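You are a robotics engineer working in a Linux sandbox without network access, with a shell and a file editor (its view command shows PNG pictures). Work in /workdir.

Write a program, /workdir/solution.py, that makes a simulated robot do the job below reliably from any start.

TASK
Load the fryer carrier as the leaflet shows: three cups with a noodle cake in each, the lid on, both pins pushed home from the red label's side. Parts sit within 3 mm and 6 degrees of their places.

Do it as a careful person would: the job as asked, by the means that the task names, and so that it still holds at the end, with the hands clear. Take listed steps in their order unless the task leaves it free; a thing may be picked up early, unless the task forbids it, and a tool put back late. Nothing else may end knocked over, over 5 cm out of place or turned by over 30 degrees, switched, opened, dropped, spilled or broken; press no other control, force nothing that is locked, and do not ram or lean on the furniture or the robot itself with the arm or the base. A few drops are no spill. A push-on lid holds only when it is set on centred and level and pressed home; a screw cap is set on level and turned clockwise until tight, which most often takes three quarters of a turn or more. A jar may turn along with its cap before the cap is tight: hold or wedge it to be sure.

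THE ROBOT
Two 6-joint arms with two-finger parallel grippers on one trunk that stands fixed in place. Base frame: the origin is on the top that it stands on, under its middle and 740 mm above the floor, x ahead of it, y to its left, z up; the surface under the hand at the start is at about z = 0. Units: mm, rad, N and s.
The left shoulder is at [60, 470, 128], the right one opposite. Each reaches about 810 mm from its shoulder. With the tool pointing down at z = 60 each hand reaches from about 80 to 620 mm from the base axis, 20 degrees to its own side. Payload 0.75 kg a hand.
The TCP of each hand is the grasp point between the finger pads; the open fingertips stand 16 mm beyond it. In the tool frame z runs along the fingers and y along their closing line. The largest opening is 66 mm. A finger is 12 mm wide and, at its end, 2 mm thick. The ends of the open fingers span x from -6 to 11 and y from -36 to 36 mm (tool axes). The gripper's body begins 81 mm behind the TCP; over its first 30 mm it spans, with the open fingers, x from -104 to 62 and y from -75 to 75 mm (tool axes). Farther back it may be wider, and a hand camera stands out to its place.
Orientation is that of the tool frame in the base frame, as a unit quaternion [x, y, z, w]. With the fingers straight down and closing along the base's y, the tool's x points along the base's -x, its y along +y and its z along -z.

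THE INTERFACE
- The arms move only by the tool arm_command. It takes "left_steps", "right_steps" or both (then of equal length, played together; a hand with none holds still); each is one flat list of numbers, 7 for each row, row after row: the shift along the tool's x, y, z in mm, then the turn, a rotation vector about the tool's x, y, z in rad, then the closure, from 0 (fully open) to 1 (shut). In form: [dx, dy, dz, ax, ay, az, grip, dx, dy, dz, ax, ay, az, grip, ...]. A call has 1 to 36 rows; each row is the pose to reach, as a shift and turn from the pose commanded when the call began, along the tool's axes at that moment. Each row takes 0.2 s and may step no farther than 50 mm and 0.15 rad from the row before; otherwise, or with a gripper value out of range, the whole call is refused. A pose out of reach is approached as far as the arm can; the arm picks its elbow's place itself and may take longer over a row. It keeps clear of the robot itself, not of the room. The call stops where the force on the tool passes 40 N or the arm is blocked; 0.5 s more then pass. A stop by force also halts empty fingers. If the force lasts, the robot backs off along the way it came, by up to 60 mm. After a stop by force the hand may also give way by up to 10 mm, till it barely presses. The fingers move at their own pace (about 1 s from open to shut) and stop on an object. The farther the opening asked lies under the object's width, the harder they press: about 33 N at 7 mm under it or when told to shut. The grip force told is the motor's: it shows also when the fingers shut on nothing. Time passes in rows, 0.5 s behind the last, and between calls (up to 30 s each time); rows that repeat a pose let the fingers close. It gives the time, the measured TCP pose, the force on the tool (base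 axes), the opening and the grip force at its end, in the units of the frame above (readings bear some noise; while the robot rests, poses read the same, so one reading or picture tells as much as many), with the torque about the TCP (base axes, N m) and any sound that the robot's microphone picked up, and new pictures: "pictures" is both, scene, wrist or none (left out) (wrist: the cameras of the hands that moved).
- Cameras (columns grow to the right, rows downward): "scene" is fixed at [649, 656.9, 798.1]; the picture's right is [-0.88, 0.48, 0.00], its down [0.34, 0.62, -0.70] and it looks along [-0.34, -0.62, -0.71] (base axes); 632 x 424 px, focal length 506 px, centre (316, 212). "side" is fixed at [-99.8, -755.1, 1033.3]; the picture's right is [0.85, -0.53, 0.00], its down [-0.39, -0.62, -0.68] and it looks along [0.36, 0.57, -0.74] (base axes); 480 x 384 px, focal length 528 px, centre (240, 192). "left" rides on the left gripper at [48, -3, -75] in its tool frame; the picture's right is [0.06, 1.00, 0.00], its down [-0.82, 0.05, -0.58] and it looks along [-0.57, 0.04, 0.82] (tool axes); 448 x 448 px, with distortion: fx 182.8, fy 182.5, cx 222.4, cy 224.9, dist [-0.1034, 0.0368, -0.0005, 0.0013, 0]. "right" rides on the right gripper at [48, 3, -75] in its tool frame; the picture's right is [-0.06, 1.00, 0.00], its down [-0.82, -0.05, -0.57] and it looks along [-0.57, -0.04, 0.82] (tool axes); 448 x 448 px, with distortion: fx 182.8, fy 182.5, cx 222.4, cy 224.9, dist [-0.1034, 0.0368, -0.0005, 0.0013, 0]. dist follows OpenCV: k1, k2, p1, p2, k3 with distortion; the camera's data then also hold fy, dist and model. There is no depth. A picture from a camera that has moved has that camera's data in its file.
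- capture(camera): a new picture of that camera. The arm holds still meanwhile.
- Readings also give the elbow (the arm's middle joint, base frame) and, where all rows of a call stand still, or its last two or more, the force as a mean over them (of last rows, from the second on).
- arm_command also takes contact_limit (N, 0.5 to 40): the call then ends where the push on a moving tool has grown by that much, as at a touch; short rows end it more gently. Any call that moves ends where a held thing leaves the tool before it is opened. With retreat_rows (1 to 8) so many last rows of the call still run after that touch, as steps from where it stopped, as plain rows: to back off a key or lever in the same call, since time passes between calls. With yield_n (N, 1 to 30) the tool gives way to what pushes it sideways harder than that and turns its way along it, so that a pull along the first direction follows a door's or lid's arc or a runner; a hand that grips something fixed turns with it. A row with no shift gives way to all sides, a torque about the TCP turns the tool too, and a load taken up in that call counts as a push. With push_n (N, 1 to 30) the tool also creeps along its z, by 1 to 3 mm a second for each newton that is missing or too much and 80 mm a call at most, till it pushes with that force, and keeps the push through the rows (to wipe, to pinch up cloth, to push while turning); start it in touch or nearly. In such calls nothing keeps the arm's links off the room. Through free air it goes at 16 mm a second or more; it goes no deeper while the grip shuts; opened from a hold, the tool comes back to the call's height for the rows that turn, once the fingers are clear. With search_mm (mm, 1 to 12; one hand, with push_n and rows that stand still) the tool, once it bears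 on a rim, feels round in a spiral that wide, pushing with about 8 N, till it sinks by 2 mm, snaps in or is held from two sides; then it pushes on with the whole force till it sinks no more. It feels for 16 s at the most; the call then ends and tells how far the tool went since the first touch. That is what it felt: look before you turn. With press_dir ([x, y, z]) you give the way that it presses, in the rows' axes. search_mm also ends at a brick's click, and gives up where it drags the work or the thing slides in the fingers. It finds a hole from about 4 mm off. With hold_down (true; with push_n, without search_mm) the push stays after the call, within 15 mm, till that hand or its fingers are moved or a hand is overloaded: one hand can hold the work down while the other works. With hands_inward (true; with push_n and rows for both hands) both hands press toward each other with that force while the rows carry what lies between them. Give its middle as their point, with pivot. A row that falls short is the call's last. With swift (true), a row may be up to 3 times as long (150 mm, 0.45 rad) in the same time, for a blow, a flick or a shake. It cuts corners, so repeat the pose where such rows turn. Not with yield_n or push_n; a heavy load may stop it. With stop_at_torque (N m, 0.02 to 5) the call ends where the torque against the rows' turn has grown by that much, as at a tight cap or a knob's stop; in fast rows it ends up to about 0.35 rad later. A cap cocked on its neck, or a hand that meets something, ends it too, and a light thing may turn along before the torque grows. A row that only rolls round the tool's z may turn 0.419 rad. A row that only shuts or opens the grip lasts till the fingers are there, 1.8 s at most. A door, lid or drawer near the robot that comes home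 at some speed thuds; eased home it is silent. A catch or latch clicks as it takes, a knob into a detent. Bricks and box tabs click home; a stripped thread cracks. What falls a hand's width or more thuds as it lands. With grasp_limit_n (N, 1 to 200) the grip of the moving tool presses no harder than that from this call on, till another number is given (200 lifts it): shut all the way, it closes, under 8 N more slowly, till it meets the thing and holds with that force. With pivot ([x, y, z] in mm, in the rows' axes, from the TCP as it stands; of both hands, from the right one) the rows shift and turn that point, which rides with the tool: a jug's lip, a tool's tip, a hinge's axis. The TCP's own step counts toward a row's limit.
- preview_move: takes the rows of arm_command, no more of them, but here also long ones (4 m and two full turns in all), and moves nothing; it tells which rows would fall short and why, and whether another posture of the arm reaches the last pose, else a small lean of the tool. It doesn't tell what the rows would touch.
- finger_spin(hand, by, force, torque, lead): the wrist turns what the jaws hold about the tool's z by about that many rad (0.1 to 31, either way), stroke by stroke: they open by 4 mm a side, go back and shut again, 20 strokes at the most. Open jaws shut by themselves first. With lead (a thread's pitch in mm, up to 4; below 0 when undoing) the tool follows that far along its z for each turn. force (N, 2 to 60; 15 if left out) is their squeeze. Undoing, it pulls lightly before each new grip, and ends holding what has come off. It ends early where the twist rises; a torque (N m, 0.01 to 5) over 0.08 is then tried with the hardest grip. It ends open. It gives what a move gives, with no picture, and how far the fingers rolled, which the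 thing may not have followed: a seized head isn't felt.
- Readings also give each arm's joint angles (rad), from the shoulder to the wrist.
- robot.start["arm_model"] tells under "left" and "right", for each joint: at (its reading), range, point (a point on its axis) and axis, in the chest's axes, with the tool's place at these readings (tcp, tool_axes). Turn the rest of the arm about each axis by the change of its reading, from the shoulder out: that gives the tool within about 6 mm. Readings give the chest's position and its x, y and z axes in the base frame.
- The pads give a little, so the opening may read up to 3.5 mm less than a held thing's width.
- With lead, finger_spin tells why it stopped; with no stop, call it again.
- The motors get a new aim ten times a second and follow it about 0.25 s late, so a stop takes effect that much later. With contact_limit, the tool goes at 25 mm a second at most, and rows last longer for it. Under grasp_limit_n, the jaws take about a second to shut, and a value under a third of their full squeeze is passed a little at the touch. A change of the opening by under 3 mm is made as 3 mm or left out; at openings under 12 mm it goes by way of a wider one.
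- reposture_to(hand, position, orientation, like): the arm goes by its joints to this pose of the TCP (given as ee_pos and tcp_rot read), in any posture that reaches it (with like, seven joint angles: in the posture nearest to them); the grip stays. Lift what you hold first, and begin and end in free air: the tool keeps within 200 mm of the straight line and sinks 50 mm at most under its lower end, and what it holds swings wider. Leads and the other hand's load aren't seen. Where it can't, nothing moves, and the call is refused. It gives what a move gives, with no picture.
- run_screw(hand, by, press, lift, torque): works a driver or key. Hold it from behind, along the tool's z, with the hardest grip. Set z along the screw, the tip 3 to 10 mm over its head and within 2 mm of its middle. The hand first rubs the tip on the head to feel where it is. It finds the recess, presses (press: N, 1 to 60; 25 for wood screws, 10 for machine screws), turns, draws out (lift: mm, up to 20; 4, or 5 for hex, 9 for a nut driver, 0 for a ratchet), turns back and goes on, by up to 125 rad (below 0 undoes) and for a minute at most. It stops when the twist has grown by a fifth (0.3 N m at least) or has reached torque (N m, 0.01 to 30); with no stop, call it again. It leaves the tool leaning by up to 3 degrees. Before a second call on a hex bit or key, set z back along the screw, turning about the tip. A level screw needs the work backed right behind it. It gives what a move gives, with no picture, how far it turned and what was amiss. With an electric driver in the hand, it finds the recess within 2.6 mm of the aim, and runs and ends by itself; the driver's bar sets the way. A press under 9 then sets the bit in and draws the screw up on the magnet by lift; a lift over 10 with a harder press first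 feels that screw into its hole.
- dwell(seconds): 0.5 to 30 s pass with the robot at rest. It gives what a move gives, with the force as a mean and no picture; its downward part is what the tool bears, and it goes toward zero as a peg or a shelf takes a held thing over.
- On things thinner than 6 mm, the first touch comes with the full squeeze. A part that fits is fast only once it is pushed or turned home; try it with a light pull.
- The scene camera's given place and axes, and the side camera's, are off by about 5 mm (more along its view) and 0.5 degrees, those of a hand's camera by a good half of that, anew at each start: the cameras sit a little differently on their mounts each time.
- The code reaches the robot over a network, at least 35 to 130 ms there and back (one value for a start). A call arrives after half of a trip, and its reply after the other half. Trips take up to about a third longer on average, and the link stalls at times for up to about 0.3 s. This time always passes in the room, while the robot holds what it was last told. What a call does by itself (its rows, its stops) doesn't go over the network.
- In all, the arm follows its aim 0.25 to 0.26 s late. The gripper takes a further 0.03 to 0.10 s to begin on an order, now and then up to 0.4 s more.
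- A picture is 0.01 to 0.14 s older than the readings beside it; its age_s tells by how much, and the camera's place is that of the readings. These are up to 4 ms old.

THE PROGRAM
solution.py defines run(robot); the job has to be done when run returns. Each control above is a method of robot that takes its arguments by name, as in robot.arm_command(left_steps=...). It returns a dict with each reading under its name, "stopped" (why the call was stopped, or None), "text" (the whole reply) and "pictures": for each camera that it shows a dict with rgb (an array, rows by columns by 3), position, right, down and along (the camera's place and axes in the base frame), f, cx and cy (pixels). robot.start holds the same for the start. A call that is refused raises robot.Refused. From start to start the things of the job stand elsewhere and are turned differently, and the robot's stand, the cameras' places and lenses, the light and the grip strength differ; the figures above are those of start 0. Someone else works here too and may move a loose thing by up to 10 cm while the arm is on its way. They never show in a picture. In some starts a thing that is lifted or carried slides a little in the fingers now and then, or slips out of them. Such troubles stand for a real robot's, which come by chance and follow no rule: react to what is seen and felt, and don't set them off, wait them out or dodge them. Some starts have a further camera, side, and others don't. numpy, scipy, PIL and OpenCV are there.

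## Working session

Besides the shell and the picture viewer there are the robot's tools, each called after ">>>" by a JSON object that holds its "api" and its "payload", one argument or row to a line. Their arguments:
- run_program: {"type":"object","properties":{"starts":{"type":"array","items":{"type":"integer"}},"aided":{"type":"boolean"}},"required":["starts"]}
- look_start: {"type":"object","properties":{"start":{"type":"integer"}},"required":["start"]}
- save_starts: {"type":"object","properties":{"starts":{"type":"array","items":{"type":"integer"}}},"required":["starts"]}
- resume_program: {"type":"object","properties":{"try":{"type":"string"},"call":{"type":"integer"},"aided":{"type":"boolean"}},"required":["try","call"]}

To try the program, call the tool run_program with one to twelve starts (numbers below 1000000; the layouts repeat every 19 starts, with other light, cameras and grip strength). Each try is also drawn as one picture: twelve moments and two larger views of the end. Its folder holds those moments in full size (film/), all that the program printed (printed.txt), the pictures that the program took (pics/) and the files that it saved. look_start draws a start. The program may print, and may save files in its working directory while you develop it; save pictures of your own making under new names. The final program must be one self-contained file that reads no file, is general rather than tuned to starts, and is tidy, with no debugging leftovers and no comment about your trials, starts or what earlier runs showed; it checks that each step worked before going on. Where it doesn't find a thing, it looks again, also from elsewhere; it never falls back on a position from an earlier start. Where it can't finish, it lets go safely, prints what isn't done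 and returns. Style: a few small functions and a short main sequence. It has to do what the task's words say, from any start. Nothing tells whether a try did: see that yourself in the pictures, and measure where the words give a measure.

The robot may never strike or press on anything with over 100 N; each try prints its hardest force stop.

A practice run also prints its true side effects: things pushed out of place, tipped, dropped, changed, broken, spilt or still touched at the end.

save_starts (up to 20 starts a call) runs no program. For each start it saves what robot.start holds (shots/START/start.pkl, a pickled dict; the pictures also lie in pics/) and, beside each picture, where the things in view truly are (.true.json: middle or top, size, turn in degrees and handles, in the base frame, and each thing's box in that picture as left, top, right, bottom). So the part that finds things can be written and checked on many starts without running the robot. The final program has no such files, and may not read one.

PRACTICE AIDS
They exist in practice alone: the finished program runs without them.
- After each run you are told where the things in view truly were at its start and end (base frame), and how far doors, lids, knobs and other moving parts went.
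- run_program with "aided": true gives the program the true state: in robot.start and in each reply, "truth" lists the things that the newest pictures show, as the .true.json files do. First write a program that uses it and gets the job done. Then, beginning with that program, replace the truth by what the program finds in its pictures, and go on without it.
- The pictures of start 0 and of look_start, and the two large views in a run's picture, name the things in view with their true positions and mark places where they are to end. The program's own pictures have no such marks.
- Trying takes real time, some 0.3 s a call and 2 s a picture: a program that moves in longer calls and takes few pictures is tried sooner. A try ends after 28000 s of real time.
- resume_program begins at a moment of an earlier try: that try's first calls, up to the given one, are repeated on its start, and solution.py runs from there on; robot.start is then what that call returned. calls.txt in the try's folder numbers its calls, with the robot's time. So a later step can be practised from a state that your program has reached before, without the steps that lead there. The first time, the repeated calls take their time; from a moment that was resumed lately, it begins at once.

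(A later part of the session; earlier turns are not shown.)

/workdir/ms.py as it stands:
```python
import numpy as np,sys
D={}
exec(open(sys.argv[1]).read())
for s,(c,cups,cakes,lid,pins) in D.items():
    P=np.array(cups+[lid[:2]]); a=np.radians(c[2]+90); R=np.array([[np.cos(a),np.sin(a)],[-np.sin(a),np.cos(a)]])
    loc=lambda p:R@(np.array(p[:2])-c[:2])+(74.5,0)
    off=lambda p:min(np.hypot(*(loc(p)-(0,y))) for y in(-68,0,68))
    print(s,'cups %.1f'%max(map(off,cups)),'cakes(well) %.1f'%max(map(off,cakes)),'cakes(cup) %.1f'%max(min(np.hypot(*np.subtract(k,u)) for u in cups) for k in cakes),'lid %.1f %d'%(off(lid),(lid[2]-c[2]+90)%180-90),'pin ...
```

>>> {"api": "run_program", "payload": {
  "starts": [250,251,252,253,254,255,256,257,258,259]
}}

```text
start 250: the program ran to its end; ended at 773 s after 430 calls; force stops 0; side effects: none; picture: runs/084_start250/film.png
truly, at the start (base frame, mm): fryer carrier middle [429.0, 16.0, 43.0], turned -92.0 degrees; perforated steel cup middle [254.0, 18.0, 23.0], turned -108.0 degrees; small noodle cake middle [327.0, -252.0, 22.0], turned -105.0 degrees; perforated steel cup middle [400.0, 342.0, 23.0], turned 8.0 degrees; small noodle cake middle [371.0, -341.0, 22.0], turned -65.0 degrees; perforated steel cup middle [403.0, 257.0, 23.0], turned -117.0 degrees; small noodle cake middle [453.0, -285.0, 22.0], turned -25.0 degrees; carrier lid middle [583.0, 311.0, 16.0], turned 42.0 degrees; brass locking pin middle [145.0, 256.0, 9.0], turned 19.0 degrees; brass locking pin middle [244.0, -80.0, 9.0], turned -29.0 degrees; white cake dish middle [380.0, -304.0, 8.0], turned -105.0 degrees; leaflet middle [684.0, -212.0, 133.0], turned -89.0 degrees
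truly, at the end (base frame, mm): fryer carrier middle [424.0, 16.0, 43.0], turned -92.0 degrees; perforated steel cup middle [347.0, -49.0, 31.0], turned -80.0 degrees; small noodle cake middle [346.0, -47.0, 30.0], turned -46.0 degrees; perforated steel cup middle [350.0, 19.0, 31.0], turned 35.0 degrees; small noodle cake middle [352.0, 87.0, 30.0], turned -111.0 degrees; perforated steel cup middle [352.0, 87.0, 31.0], turned -149.0 degrees; small noodle cake middle [350.0, 20.0, 30.0], turned 6.0 degrees; carrier lid middle [350.0, 18.0, 70.0], turned -92.0 degrees; brass locking pin middle [351.0, 131.0, 67.0], turned -92.0 degrees; brass locking pin middle [341.0, -93.0, 67.0], turned -92.0 degrees; white cake dish middle [380.0, -304.0, 8.0], turned -105.0 degrees
Done: finding the parts
Done: cup 1
Done: cup 2
Done: cup 3
Done: cake 1
Done: cake 2
Done: cake 3
Done: lid
Done: pin 1
Done: pin 2

start 251: the program ran to its end; ended at 1102 s after 601 calls; force stops 0; side effects: none; picture: runs/084_start251/film.png
truly, at the start (base frame, mm): fryer carrier middle [343.0, 46.0, 43.0], turned -90.0 degrees; perforated steel cup middle [158.0, 66.0, 23.0], turned 130.0 degrees; small noodle cake middle [226.0, -188.0, 22.0], turned -81.0 degrees; perforated steel cup middle [206.0, 366.0, 23.0], turned -19.0 degrees; small noodle cake middle [302.0, -251.0, 22.0], turned -41.0 degrees; perforated steel cup middle [88.0, 217.0, 23.0], turned -179.0 degrees; small noodle cake middle [355.0, -167.0, 22.0], turned -1.0 degrees; carrier lid middle [469.0, 435.0, 16.0], turned -35.0 degrees; brass locking pin middle [386.0, 241.0, 9.0], turned -89.0 degrees; brass locking pin middle [172.0, 254.0, 9.0], turned -170.0 degrees; white cake dish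 middle [296.0, -214.0, 8.0], turned -81.0 degrees; leaflet middle [597.0, -241.0, 133.0], turned -83.0 degrees
truly, at the end (base frame, mm): fryer carrier middle [367.0, 92.0, 43.0], turned -90.0 degrees; perforated steel cup middle [293.0, 92.0, 31.0], turned -5.0 degrees; small noodle cake middle [294.0, 91.0, 30.0], turned -127.0 degrees; perforated steel cup middle [293.0, 160.0, 31.0], turned -109.0 degrees; small noodle cake middle [292.0, 162.0, 30.0], turned 17.0 degrees; perforated steel cup middle [292.0, 24.0, 31.0], turned 91.0 degrees; small noodle cake middle [293.0, 24.0, 30.0], turned 47.0 degrees; carrier lid middle [293.0, 92.0, 70.0], turned -90.0 degrees; brass locking pin middle [290.0, 205.0, 67.0], turned -91.0 degrees; brass locking pin middle [289.0, -20.0, 67.0], turned -90.0 degrees; white cake dish middle [296.0, -214.0, 8.0], turned -81.0 degrees; leaflet middle [597.0, -241.0, 133.0], turned -83.0 degrees
Setback: the carrier is not seen well
Done: finding the parts
Done: cup 1
Done: cup 2
Done: cup 3
Done: cake 1
Done: cake 2
Done: cake 3
Done: lid
Done: pin 1
Done: pin 2

start 252: the program ran to its end; ended at 797 s after 447 calls; force stops 0; side effects: none; picture: runs/084_start252/film.png
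truly, at the start (base frame, mm): fryer carrier middle [428.0, 1.0, 43.0], turned -87.0 degrees; perforated steel cup middle [114.0, 87.0, 23.0], turned -75.0 degrees; small noodle cake middle [343.0, -267.0, 22.0], turned -91.0 degrees; perforated steel cup middle [206.0, 16.0, 23.0], turned -152.0 degrees; small noodle cake middle [407.0, -342.0, 22.0], turned -51.0 degrees; perforated steel cup middle [475.0, 232.0, 23.0], turned 89.0 degrees; small noodle cake middle [473.0, -268.0, 22.0], turned -11.0 degrees; carrier lid middle [589.0, 323.0, 16.0], turned -90.0 degrees; brass locking pin middle [230.0, 371.0, 9.0], turned -162.0 degrees; brass locking pin middle [288.0, 247.0, 9.0], turned -36.0 degrees; white cake dish middle [407.0, -304.0, 8.0], turned -91.0 degrees; leaflet middle [675.0, -181.0, 133.0], turned -89.0 degrees
truly, at the end (base frame, mm): fryer carrier middle [422.0, 1.0, 43.0], turned -87.0 degrees; perforated steel cup middle [345.0, 65.0, 31.0], turned -71.0 degrees; perforated steel cup middle [351.0, -71.0, 31.0], turned -90.0 degrees; small noodle cake middle [350.0, -71.0, 30.0], turned 43.0 degrees; perforated steel cup middle [348.0, -2.0, 31.0], turned 78.0 degrees; carrier lid middle [348.0, -3.0, 70.0], turned -87.0 degrees; brass locking pin middle [339.0, 109.0, 67.0], turned -87.0 degrees; brass locking pin middle [351.0, -115.0, 67.0], turned -87.0 degrees; white cake dish middle [407.0, -304.0, 8.0], turned -91.0 degrees
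Done: finding the parts
Done: cup 1
Done: cup 2
Done: cup 3
Done: cake 1
Done: cake 2
Done: cake 3
Done: lid
Done: pin 1
Done: pin 2

start 253: the program ran to its end; ended at 945 s after 565 calls; force stops 0; side effects: none; picture: runs/084_start253/film.png
truly, at the start (base frame, mm): fryer carrier middle [419.0, 110.0, 43.0], turned -1.0 degrees; perforated steel cup middle [164.0, 266.0, 23.0], turned 141.0 degrees; small noodle cake middle [204.0, -105.0, 22.0], turned -113.0 degrees; perforated steel cup middle [393.0, 329.0, 23.0], turned -6.0 degrees; small noodle cake middle [234.0, -200.0, 22.0], turned -73.0 degrees; perforated steel cup middle [342.0, 409.0, 23.0], turned -92.0 degrees; small noodle cake middle [324.0, -157.0, 22.0], turned -33.0 degrees; carrier lid middle [613.0, 391.0, 16.0], turned 162.0 degrees; brass locking pin middle [215.0, 120.0, 9.0], turned -72.0 degrees; brass locking pin middle [240.0, 35.0, 9.0], turned -95.0 degrees; white cake dish middle [249.0, -165.0, 8.0], turned -113.0 degrees; leaflet middle [670.0, -70.0, 133.0], turned -89.0 degrees
truly, at the end (base frame, mm): fryer carrier middle [411.0, 140.0, 43.0], turned -8.0 degrees; perforated steel cup middle [400.0, 66.0, 31.0], turned 142.0 degrees; small noodle cake middle [468.0, 55.0, 30.0], turned -88.0 degrees; perforated steel cup middle [333.0, 76.0, 31.0], turned -48.0 degrees; small noodle cake middle [332.0, 74.0, 30.0], turned -139.0 degrees; perforated steel cup middle [467.0, 56.0, 31.0], turned -88.0 degrees; small noodle cake middle [399.0, 66.0, 30.0], turned -86.0 degrees; carrier lid middle [399.0, 67.0, 70.0], turned 172.0 degrees; brass locking pin middle [289.0, 80.0, 67.0], turned -8.0 degrees; brass locking pin middle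 [511.0, 48.0, 67.0], turned -8.0 degrees; white cake dish middle [249.0, -165.0, 8.0], turned -113.0 degrees
Done: finding the parts
Done: cup 1
Done: cup 2
Done: cup 3
Done: cake 1
Done: cake 2
Done: cake 3
Done: lid
Done: pin 1
Setback: the pin has turned in the fingers
Done: pin 2

start 254: the program ran to its end; ended at 966 s after 511 calls; force stops 0; side effects: none; picture: runs/084_start254/film.png
truly, at the start (base frame, mm): fryer carrier middle [398.0, 87.0, 43.0], turned -91.0 degrees; perforated steel cup middle [206.0, 337.0, 23.0], turned 31.0 degrees; small noodle cake middle [182.0, -169.0, 22.0], turned -76.0 degrees; perforated steel cup middle [168.0, 91.0, 23.0], turned -142.0 degrees; small noodle cake middle [263.0, -226.0, 22.0], turned -36.0 degrees; perforated steel cup middle [406.0, 289.0, 23.0], turned 12.0 degrees; small noodle cake middle [308.0, -138.0, 22.0], turned 4.0 degrees; carrier lid middle [633.0, 316.0, 16.0], turned 82.0 degrees; brass locking pin middle [236.0, 240.0, 9.0], turned -14.0 degrees; brass locking pin middle [130.0, 197.0, 9.0], turned -168.0 degrees; white cake dish middle [254.0, -189.0, 8.0], turned -76.0 degrees; leaflet middle [664.0, -102.0, 133.0], turned -95.0 degrees
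truly, at the end (base frame, mm): fryer carrier middle [391.0, 87.0, 43.0], turned -92.0 degrees; perforated steel cup middle [315.0, 20.0, 31.0], turned -15.0 degrees; small noodle cake middle [318.0, 90.0, 30.0], turned 8.0 degrees; perforated steel cup middle [318.0, 157.0, 31.0], turned -91.0 degrees; small noodle cake middle [319.0, 157.0, 30.0], turned -21.0 degrees; perforated steel cup middle [318.0, 89.0, 31.0], turned -37.0 degrees; small noodle cake middle [314.0, 22.0, 30.0], turned 21.0 degrees; carrier lid middle [317.0, 88.0, 70.0], turned 88.0 degrees; brass locking pin middle [311.0, -23.0, 67.0], turned -91.0 degrees; brass locking pin middle [317.0, 201.0, 67.0], turned -92.0 degrees; white cake dish middle [254.0, -189.0, 8.0], turned -76.0 degrees
Done: finding the parts
Setback: the left arm stopped in row 7 (left hand): the held thing left the tool; the commanded pose is now the measured one
Done: cup 1
Setback: the left arm stopped in row 6 (left hand): the held thing left the tool; the commanded pose is now the measured one
Done: cup 2
Done: cup 3
Done: cake 1
Done: cake 2
Done: cake 3
Done: lid
Done: pin 1
Done: pin 2

start 255: the program ran to its end; ended at 1011 s after 531 calls; force stops 0; side effects: none; picture: runs/084_start255/film.png
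truly, at the start (base frame, mm): fryer carrier middle [424.0, 12.0, 43.0], turned -92.0 degrees; perforated steel cup middle [211.0, 58.0, 23.0], turned 174.0 degrees; small noodle cake middle [341.0, -218.0, 22.0], turned -100.0 degrees; perforated steel cup middle [184.0, 246.0, 23.0], turned 65.0 degrees; small noodle cake middle [393.0, -302.0, 22.0], turned -60.0 degrees; perforated steel cup middle [621.0, 316.0, 23.0], turned 117.0 degrees; small noodle cake middle [470.0, -239.0, 22.0], turned -20.0 degrees; carrier lid middle [277.0, 364.0, 16.0], turned -178.0 degrees; brass locking pin middle [173.0, -47.0, 9.0], turned 84.0 degrees; brass locking pin middle [262.0, -33.0, 9.0], turned 17.0 degrees; white cake dish middle [399.0, -265.0, 8.0], turned -100.0 degrees; leaflet middle [675.0, -262.0, 133.0], turned -93.0 degrees
truly, at the end (base frame, mm): fryer carrier middle [422.0, 15.0, 43.0], turned -92.0 degrees; perforated steel cup middle [345.0, -51.0, 31.0], turned -141.0 degrees; small noodle cake middle [350.0, 85.0, 30.0], turned 169.0 degrees; perforated steel cup middle [347.0, 18.0, 31.0], turned 124.0 degrees; small noodle cake middle [347.0, 17.0, 30.0], turned -49.0 degrees; perforated steel cup middle [350.0, 85.0, 31.0], turned 51.0 degrees; small noodle cake middle [345.0, -50.0, 30.0], turned 174.0 degrees; carrier lid middle [348.0, 17.0, 70.0], turned 88.0 degrees; brass locking pin middle [340.0, -94.0, 67.0], turned -92.0 degrees; brass locking pin middle [348.0, 130.0, 67.0], turned -92.0 degrees; white cake dish middle [399.0, -265.0, 8.0], turned -100.0 degrees; leaflet middle [675.0, -262.0, 133.0], turned -93.0 degrees
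Done: finding the parts
Setback: the cup doesn't go in
Done: cup 1
Setback: the cup is not where it was
Done: cup 2
Done: cup 3
Setback: the right arm stopped in row 3 (right hand): the held thing left the tool; the commanded pose is now the measured one
Done: cake 1
Done: cake 2
Done: cake 3
Done: lid
Done: pin 1
Done: pin 2

start 256: the program ran to its end; ended at 907 s after 507 calls; force stops 0; side effects: none; picture: runs/084_start256/film.png
truly, at the start (base frame, mm): fryer carrier middle [401.0, 123.0, 43.0], turned -84.0 degrees; perforated steel cup middle [225.0, 407.0, 23.0], turned 153.0 degrees; small noodle cake middle [185.0, -110.0, 22.0], turned -110.0 degrees; perforated steel cup middle [187.0, 296.0, 23.0], turned -91.0 degrees; small noodle cake middle [220.0, -203.0, 22.0], turned -70.0 degrees; perforated steel cup middle [360.0, 494.0, 23.0], turned 154.0 degrees; small noodle cake middle [307.0, -156.0, 22.0], turned -30.0 degrees; carrier lid middle [549.0, 435.0, 16.0], turned 14.0 degrees; brass locking pin middle [431.0, 308.0, 9.0], turned 72.0 degrees; brass locking pin middle [157.0, 205.0, 9.0], turned -57.0 degrees; white cake dish middle [233.0, -168.0, 8.0], turned -110.0 degrees; leaflet middle [664.0, -46.0, 133.0], turned -88.0 degrees
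truly, at the end (base frame, mm): fryer carrier middle [397.0, 122.0, 43.0], turned -84.0 degrees; perforated steel cup middle [315.0, 181.0, 31.0], turned 100.0 degrees; small noodle cake middle [330.0, 45.0, 30.0], turned -77.0 degrees; perforated steel cup middle [323.0, 113.0, 31.0], turned -55.0 degrees; small noodle cake middle [316.0, 180.0, 30.0], turned -28.0 degrees; perforated steel cup middle [331.0, 45.0, 31.0], turned 95.0 degrees; small noodle cake middle [323.0, 112.0, 30.0], turned -100.0 degrees; carrier lid middle [323.0, 113.0, 70.0], turned -84.0 degrees; brass locking pin middle [333.0, 2.0, 67.0], turned -84.0 degrees; brass locking pin middle [308.0, 225.0, 67.0], turned -84.0 degrees; white cake dish middle [233.0, -168.0, 8.0], turned -110.0 degrees
Done: finding the parts
Done: cup 1
Done: cup 2
Done: cup 3
Done: cake 1
Done: cake 2
Done: cake 3
Done: lid
Done: pin 1
Done: pin 2

start 257: the program ran to its end; ended at 1165 s after 615 calls; force stops 0; side effects: none; picture: runs/084_start257/film.png
truly, at the start (base frame, mm): fryer carrier middle [350.0, 48.0, 43.0], turned -88.0 degrees; perforated steel cup middle [425.0, 314.0, 23.0], turned -74.0 degrees; small noodle cake middle [246.0, -173.0, 22.0], turned -97.0 degrees; perforated steel cup middle [539.0, 282.0, 23.0], turned 0.0 degrees; small noodle cake middle [302.0, -255.0, 22.0], turned -57.0 degrees; perforated steel cup middle [331.0, 247.0, 23.0], turned -12.0 degrees; small noodle cake middle [375.0, -188.0, 22.0], turned -17.0 degrees; carrier lid middle [242.0, 452.0, 16.0], turned 47.0 degrees; brass locking pin middle [195.0, 228.0, 9.0], turned 100.0 degrees; brass locking pin middle [171.0, 85.0, 9.0], turned 137.0 degrees; white cake dish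 middle [306.0, -217.0, 8.0], turned -97.0 degrees; leaflet middle [599.0, -235.0, 133.0], turned -86.0 degrees
truly, at the end (base frame, mm): fryer carrier middle [377.0, 72.0, 43.0], turned -87.0 degrees; perforated steel cup middle [306.0, 0.0, 31.0], turned -162.0 degrees; small noodle cake middle [304.0, 70.0, 30.0], turned -48.0 degrees; perforated steel cup middle [303.0, 69.0, 31.0], turned -27.0 degrees; small noodle cake middle [299.0, 135.0, 30.0], turned 48.0 degrees; perforated steel cup middle [300.0, 136.0, 31.0], turned -26.0 degrees; small noodle cake middle [307.0, 0.0, 30.0], turned -2.0 degrees; carrier lid middle [303.0, 67.0, 70.0], turned 93.0 degrees; brass locking pin middle [295.0, 180.0, 67.0], turned -87.0 degrees; brass locking pin middle [305.0, -44.0, 67.0], turned -87.0 degrees; white cake dish middle [306.0, -217.0, 8.0], turned -97.0 degrees; leaflet middle [599.0, -235.0, 133.0], turned -86.0 degrees
Setback: the carrier is not seen well
Done: finding the parts
Setback: the left arm stopped in row 5 (left hand): the held thing left the tool; the commanded pose is now the measured one
Done: cup 1
Done: cup 2
Done: cup 3
Done: cake 1
Done: cake 2
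Done: cake 3
Done: lid
Done: pin 1
Done: pin 2

start 258: the program ran to its end; ended at 1186 s after 651 calls; force stops 0; side effects: none; picture: runs/084_start258/film.png
truly, at the start (base frame, mm): fryer carrier middle [357.0, 69.0, 43.0], turned -99.0 degrees; perforated steel cup middle [168.0, 162.0, 23.0], turned -121.0 degrees; small noodle cake middle [241.0, -219.0, 22.0], turned -93.0 degrees; perforated steel cup middle [165.0, 331.0, 23.0], turned 6.0 degrees; small noodle cake middle [302.0, -297.0, 22.0], turned -53.0 degrees; perforated steel cup middle [267.0, 291.0, 23.0], turned -75.0 degrees; small noodle cake middle [371.0, -226.0, 22.0], turned -13.0 degrees; carrier lid middle [501.0, 278.0, 16.0], turned -3.0 degrees; brass locking pin middle [41.0, 182.0, 9.0], turned -148.0 degrees; brass locking pin middle [163.0, 19.0, 9.0], turned -37.0 degrees; white cake dish middle [304.0, -259.0, 8.0], turned -93.0 degrees; leaflet middle [621.0, -194.0, 133.0], turned -91.0 degrees
truly, at the end (base frame, mm): fryer carrier middle [357.0, 66.0, 43.0], turned -102.0 degrees; perforated steel cup middle [271.0, 15.0, 31.0], turned -139.0 degrees; small noodle cake middle [284.0, 80.0, 30.0], turned -118.0 degrees; perforated steel cup middle [298.0, 148.0, 31.0], turned 102.0 degrees; small noodle cake middle [297.0, 149.0, 30.0], turned -122.0 degrees; perforated steel cup middle [285.0, 80.0, 31.0], turned -160.0 degrees; small noodle cake middle [269.0, 14.0, 30.0], turned 19.0 degrees; carrier lid middle [284.0, 80.0, 70.0], turned -101.0 degrees; brass locking pin middle [304.0, 191.0, 67.0], turned -102.0 degrees; brass locking pin middle [259.0, -28.0, 67.0], turned -102.0 degrees; white cake dish middle [304.0, -259.0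, 8.0], turned -93.0 degrees; leaflet middle [621.0, -194.0, 133.0], turned -91.0 degrees
Done: finding the parts
Setback: the left arm stopped in row 7 (left hand): the held thing left the tool; the commanded pose is now the measured one
Done: cup 1
Setback: the cup is not where it was
Done: cup 2
Done: cup 3
Done: cake 1
Done: cake 2
Setback: the right arm stopped in row 7 (right hand): the held thing left the tool; the commanded pose is now the measured one
Setback: the right arm stopped in row 7 (right hand): the held thing left the tool; the commanded pose is now the measured one
Done: cake 3
Done: lid
Done: pin 1
Done: pin 2

start 259: the program ran to its end; ended at 763 s after 423 calls; force stops 0; side effects: none; picture: runs/084_start259/film.png
truly, at the start (base frame, mm): fryer carrier middle [359.0, 69.0, 43.0], turned -86.0 degrees; perforated steel cup middle [109.0, 152.0, 23.0], turned 174.0 degrees; small noodle cake middle [224.0, -212.0, 22.0], turned -97.0 degrees; perforated steel cup middle [228.0, 372.0, 23.0], turned -13.0 degrees; small noodle cake middle [279.0, -294.0, 22.0], turned -57.0 degrees; perforated steel cup middle [230.0, 267.0, 23.0], turned -157.0 degrees; small noodle cake middle [353.0, -228.0, 22.0], turned -17.0 degrees; carrier lid middle [568.0, 297.0, 16.0], turned 3.0 degrees; brass locking pin middle [151.0, 244.0, 9.0], turned -164.0 degrees; brass locking pin middle [112.0, 36.0, 9.0], turned 80.0 degrees; white cake dish middle [283.0, -257.0, 8.0], turned -97.0 degrees; leaflet middle [616.0, -128.0, 133.0], turned -89.0 degrees
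truly, at the end (base frame, mm): fryer carrier middle [355.0, 68.0, 43.0], turned -86.0 degrees; perforated steel cup middle [285.0, -6.0, 31.0], turned -167.0 degrees; small noodle cake middle [287.0, -5.0, 30.0], turned -95.0 degrees; perforated steel cup middle [280.0, 62.0, 31.0], turned 6.0 degrees; small noodle cake middle [276.0, 130.0, 30.0], turned -113.0 degrees; perforated steel cup middle [275.0, 130.0, 31.0], turned 178.0 degrees; small noodle cake middle [281.0, 63.0, 30.0], turned -19.0 degrees; carrier lid middle [280.0, 62.0, 70.0], turned -86.0 degrees; brass locking pin middle [269.0, 174.0, 67.0], turned -87.0 degrees; brass locking pin middle [286.0, -49.0, 67.0], turned -86.0 degrees; white cake dish middle [283.0, -257.0, 8.0], turned -97.0 degrees
Done: finding the parts
Done: cup 1
Done: cup 2
Done: cup 3
Done: cake 1
Done: cake 2
Done: cake 3
Done: lid
Done: pin 1
Done: pin 2
```

```bash
cd /workdir && cmp solution.py runs/084_start259/solution.py && cmp solution.py runs/083_start240/solution.py && echo same && cat > d084.txt <<'E'
D[250]=((424,16,-92),[(347,-49),(350,19),(352,87)],[(346,-47),(352,87),(350,20)],(350,18,-92),[(351,131),(341,-93)])
D[251]=((367,92,-90),[(293,92),(293,160),(292,24)],[(294,91),(292,162),(293,24)],(293,92,-90),[(290,205),(289,-20)])
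D[252]=((422,1,-87),[(345,65),(351,-71),(348,-2)],[(350,-71)],(348,-3,-87),[(339,109),(351,-115)])
D[253]=((411,140,-8),[(400,66),(333,76),(467,56)],[(468,55),(332,74),(399,66)],(399,67,172),[(289,80),(511,48)])
D[254]=((391,87,-92),[(315,20),(318,157),(318,89)],[(318,90),(319,157),(314,22)],(317,88,88),[(311,-23),(317,201)])
D[255]=((422,15,-92),[(345,-51),(347,18),(350,85)],[(350,85),(347,17),(345,-50)],(348,17,88),[(340,-94),(348,130)])
D[256]=((397,122,-84),[(315,181),(323,113),(331,45)],[(330,45),(316,180),(323,112)],(323,113,-84),[(333,2),(308,225)])
D[257]=((377,72,-87),[(306,0),(303,69),(300,136)],[(304,70),(299,135),(307,0)],(303,67,93),[(295,180),(305,-44)])
D[258]=((357,66,-102),[(271,15),(298,148),(285,80)],[(284,80),(297,149),(269,14)],(284,80,-101),[(304,191),(259,-28)])
D[259]=((355,68,-86),[(285,-6),(280,62),(275,130)],[(287,-5),(276,130),(281,63)],(280,62,-86),[(269,174),(286,-49)])
E
python3 ms.py d084.txt; ls runs/084_start252/pics | grep png | tr '\n' ' ' | sed 's/.png//g' | cut -c380-1300; ls runs/084_start252/film
```

```text
same
250 cups 0.6 cakes(well) 2.6 cakes(cup) 2.2 lid 0.8 0 pins [(-2.5, 112.4), (-4.6, -111.8)]
251 cups 0.5 cakes(well) 2.1 cakes(cup) 2.2 lid 0.5 0 pins [(-2.5, 113.0), (-3.5, -112.0)]
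252 cups 1.0 cakes(well) 1.2 cakes(cup) 1.0 lid 0.4 0 pins [(-2.7, 112.2), (-2.5, -112.1)]
253 cups 1.2 cakes(well) 2.1 cakes(cup) 2.2 lid 1.8 0 pins [(-1.9, 112.5), (-2.7, -111.8)]
254 cups 1.8 cakes(well) 1.5 cakes(cup) 2.2 lid 1.7 0 pins [(-1.6, -112.7), (-3.4, 111.3)]
255 cups 0.7 cakes(well) 0.8 cakes(cup) 1.0 lid 0.8 0 pins [(-3.6, -111.8), (-3.5, 112.3)]
256 cups 1.9 cakes(well) 2.2 cakes(cup) 1.4 lid 1.2 0 pins [(-1.7, -112.7), (-3.2, 111.7)]
257 cups 1.0 cakes(well) 2.4 cakes(cup) 1.4 lid 1.2 0 pins [(-1.7, 112.1), (-3.5, -112.1)]
258 cups 1.7 cakes(well) 1.6 cakes(cup) 2.2 lid 1.5 1 pins [(-3.3, 111.2), (-1.8, -112.3)]
259 cups 1.1 cakes(well) 1.6 cakes(cup) 2.2 lid 1.1 0 pins [(-3.9, 111.7), (-2.5, -111.9)]
eft 109_left 114_left 119_left 121_left 128_left 132_left 136_left 138_left 145_left 150_left 152_left 156_left 159_left 165_right 167_right 174_right 178_right 181_right 187_right 192_right 194_right 200_right 205_right 207_right 216_right 221_right 223_right 231_right 236_right 238_right 244_right 248_right 251_right 259_right 265_left 267_left 276_left 281_left 283_left 290_left 294_left 298_left 308_left 311_left 316_left 318_left 324_left 329_left 340_right 342_right 347_right 353_left 361_right 365_right 366_left 371_right 374_right 377_right 380_right 383_right 394_right 396_right 408_right 414_left 416_left 421_left 426_right 435_left 438_left 439_right 454_left 457_left 461_left 464_left 467_left 478_left 480_left 489_left 
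00_0s.png
01_27s.png
02_51s.png
03_101s.png
04_160s.png
05_204s.png
06_256s.png
07_316s.png
08_394s.png
09_532s.png
10_667s.png
11_797s.png
```

View /workdir/runs/084_start252/film.png

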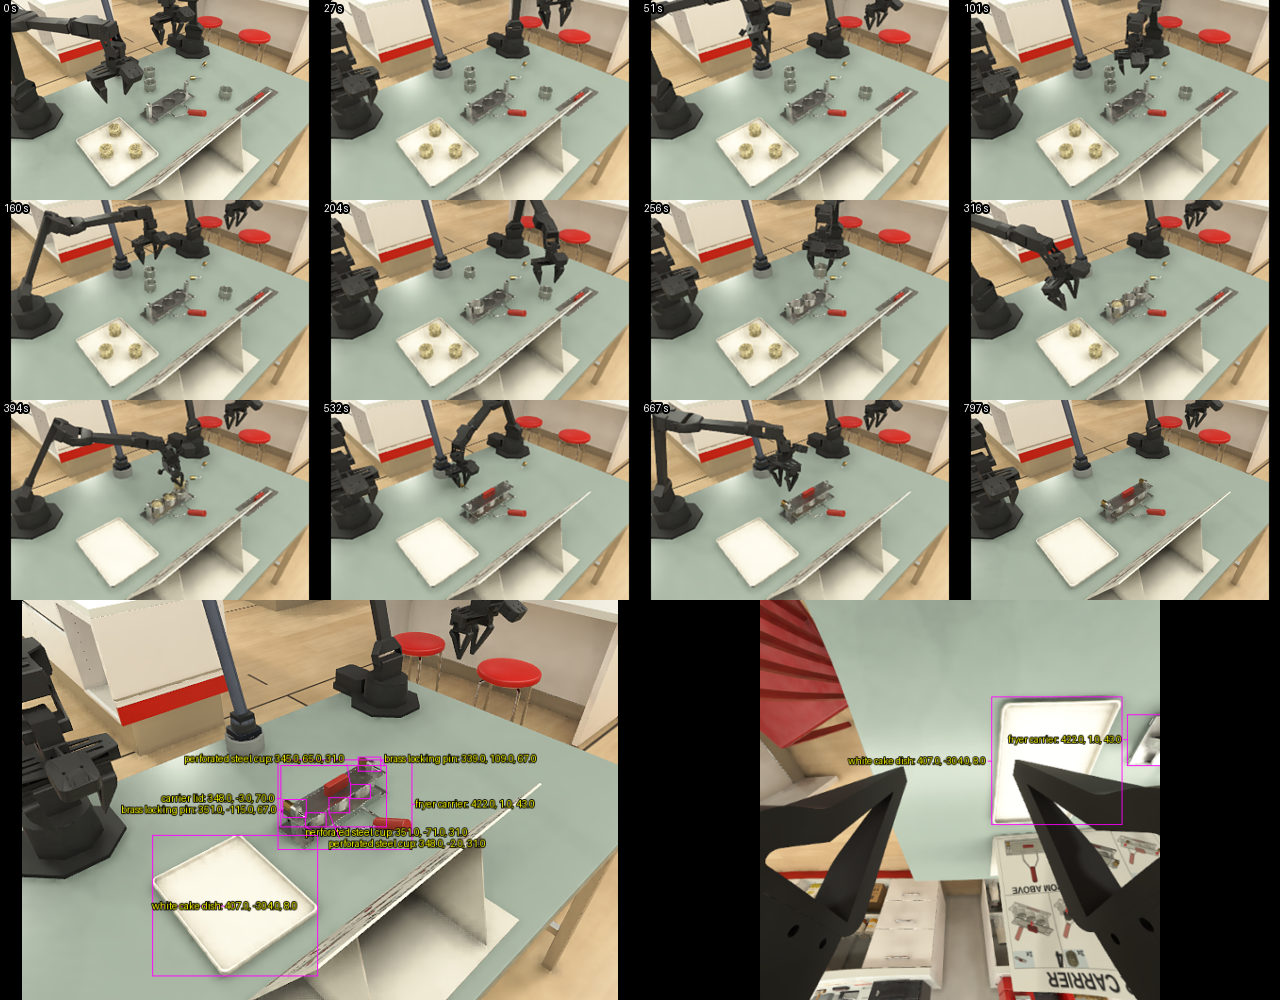

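```bash
cd /workdir && python3 - <<'E'
import cv2,numpy as np
ims=[]
for n in ('231_right','259_right'):
    im=cv2.imread(f'runs/084_start252/pics/{n}.png')[20:260,100:340]
    im=cv2.resize(im,None,fx=2.8,fy=2.8,interpolation=cv2.INTER_CUBIC); cv2.putText(im,n,(4,18),0,.6,(0,255,255),1); ims.append(im)
cv2.imwrite('v/c252.png',np.hstack(ims))
E
```

```text
(no output)
```

View /workdir/v/c252.png

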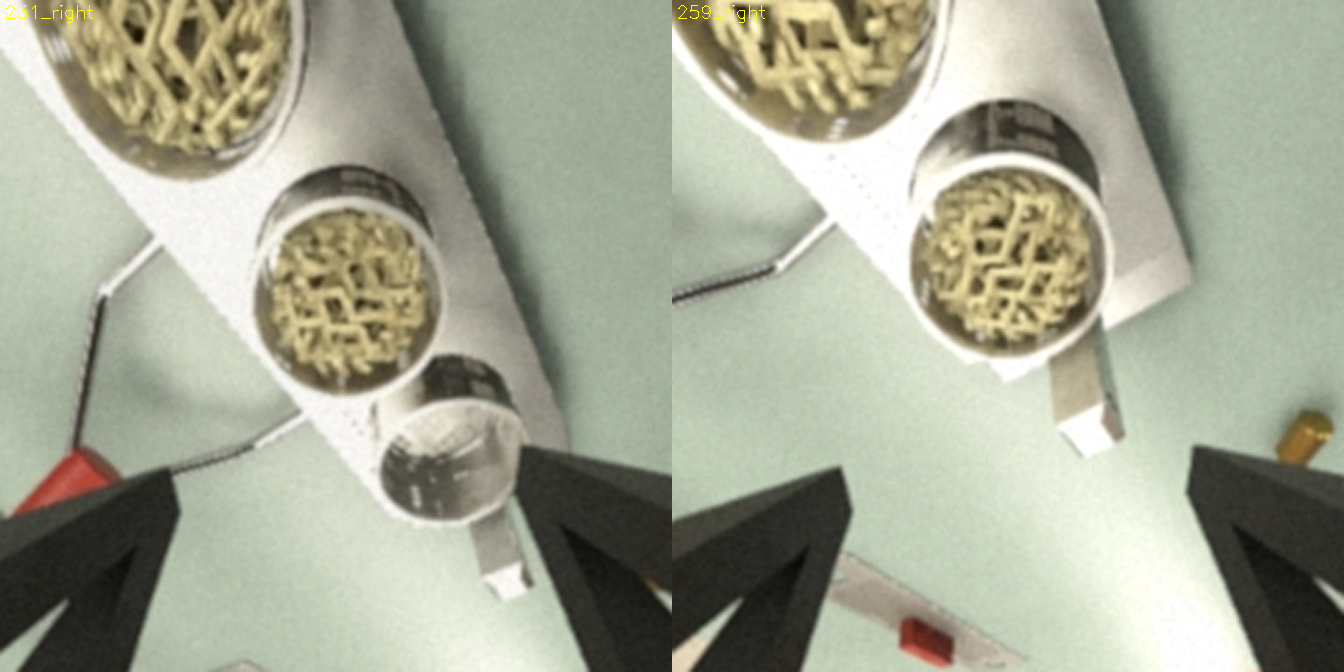

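View /workdir/runs/084_start258/film.png

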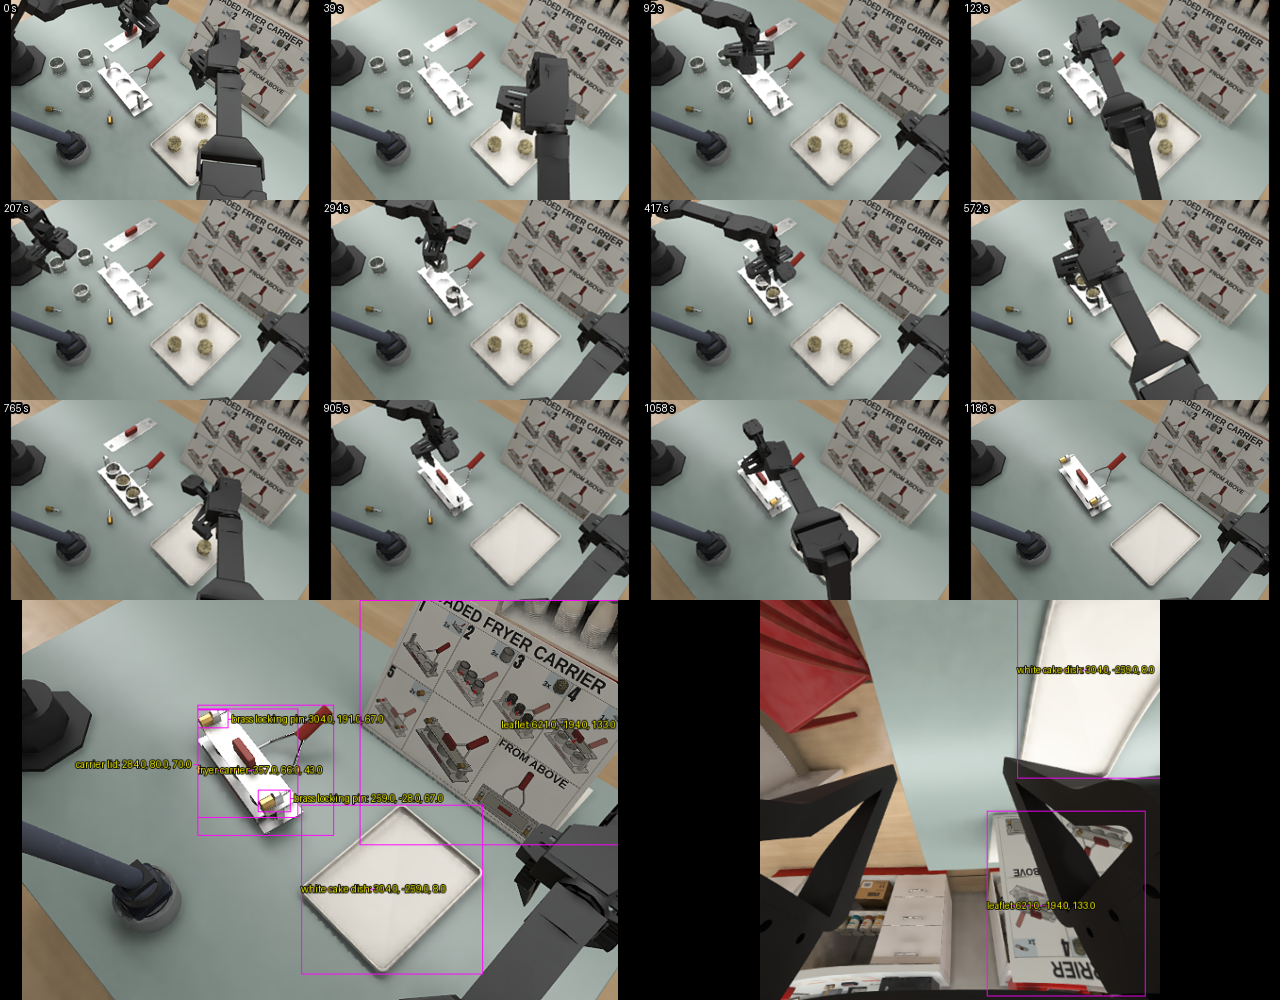

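View /workdir/runs/084_start254/film.png

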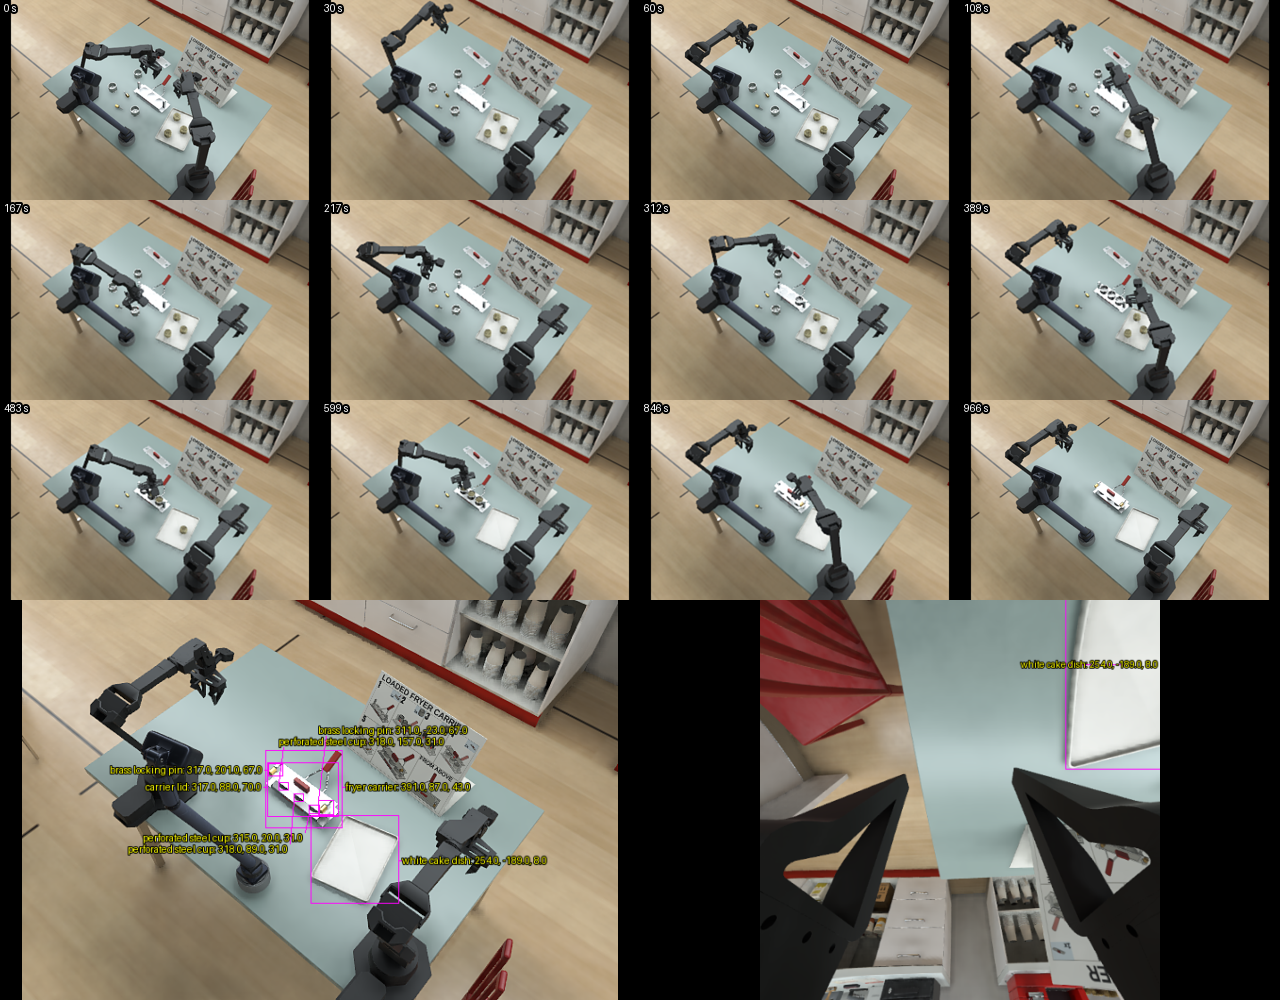

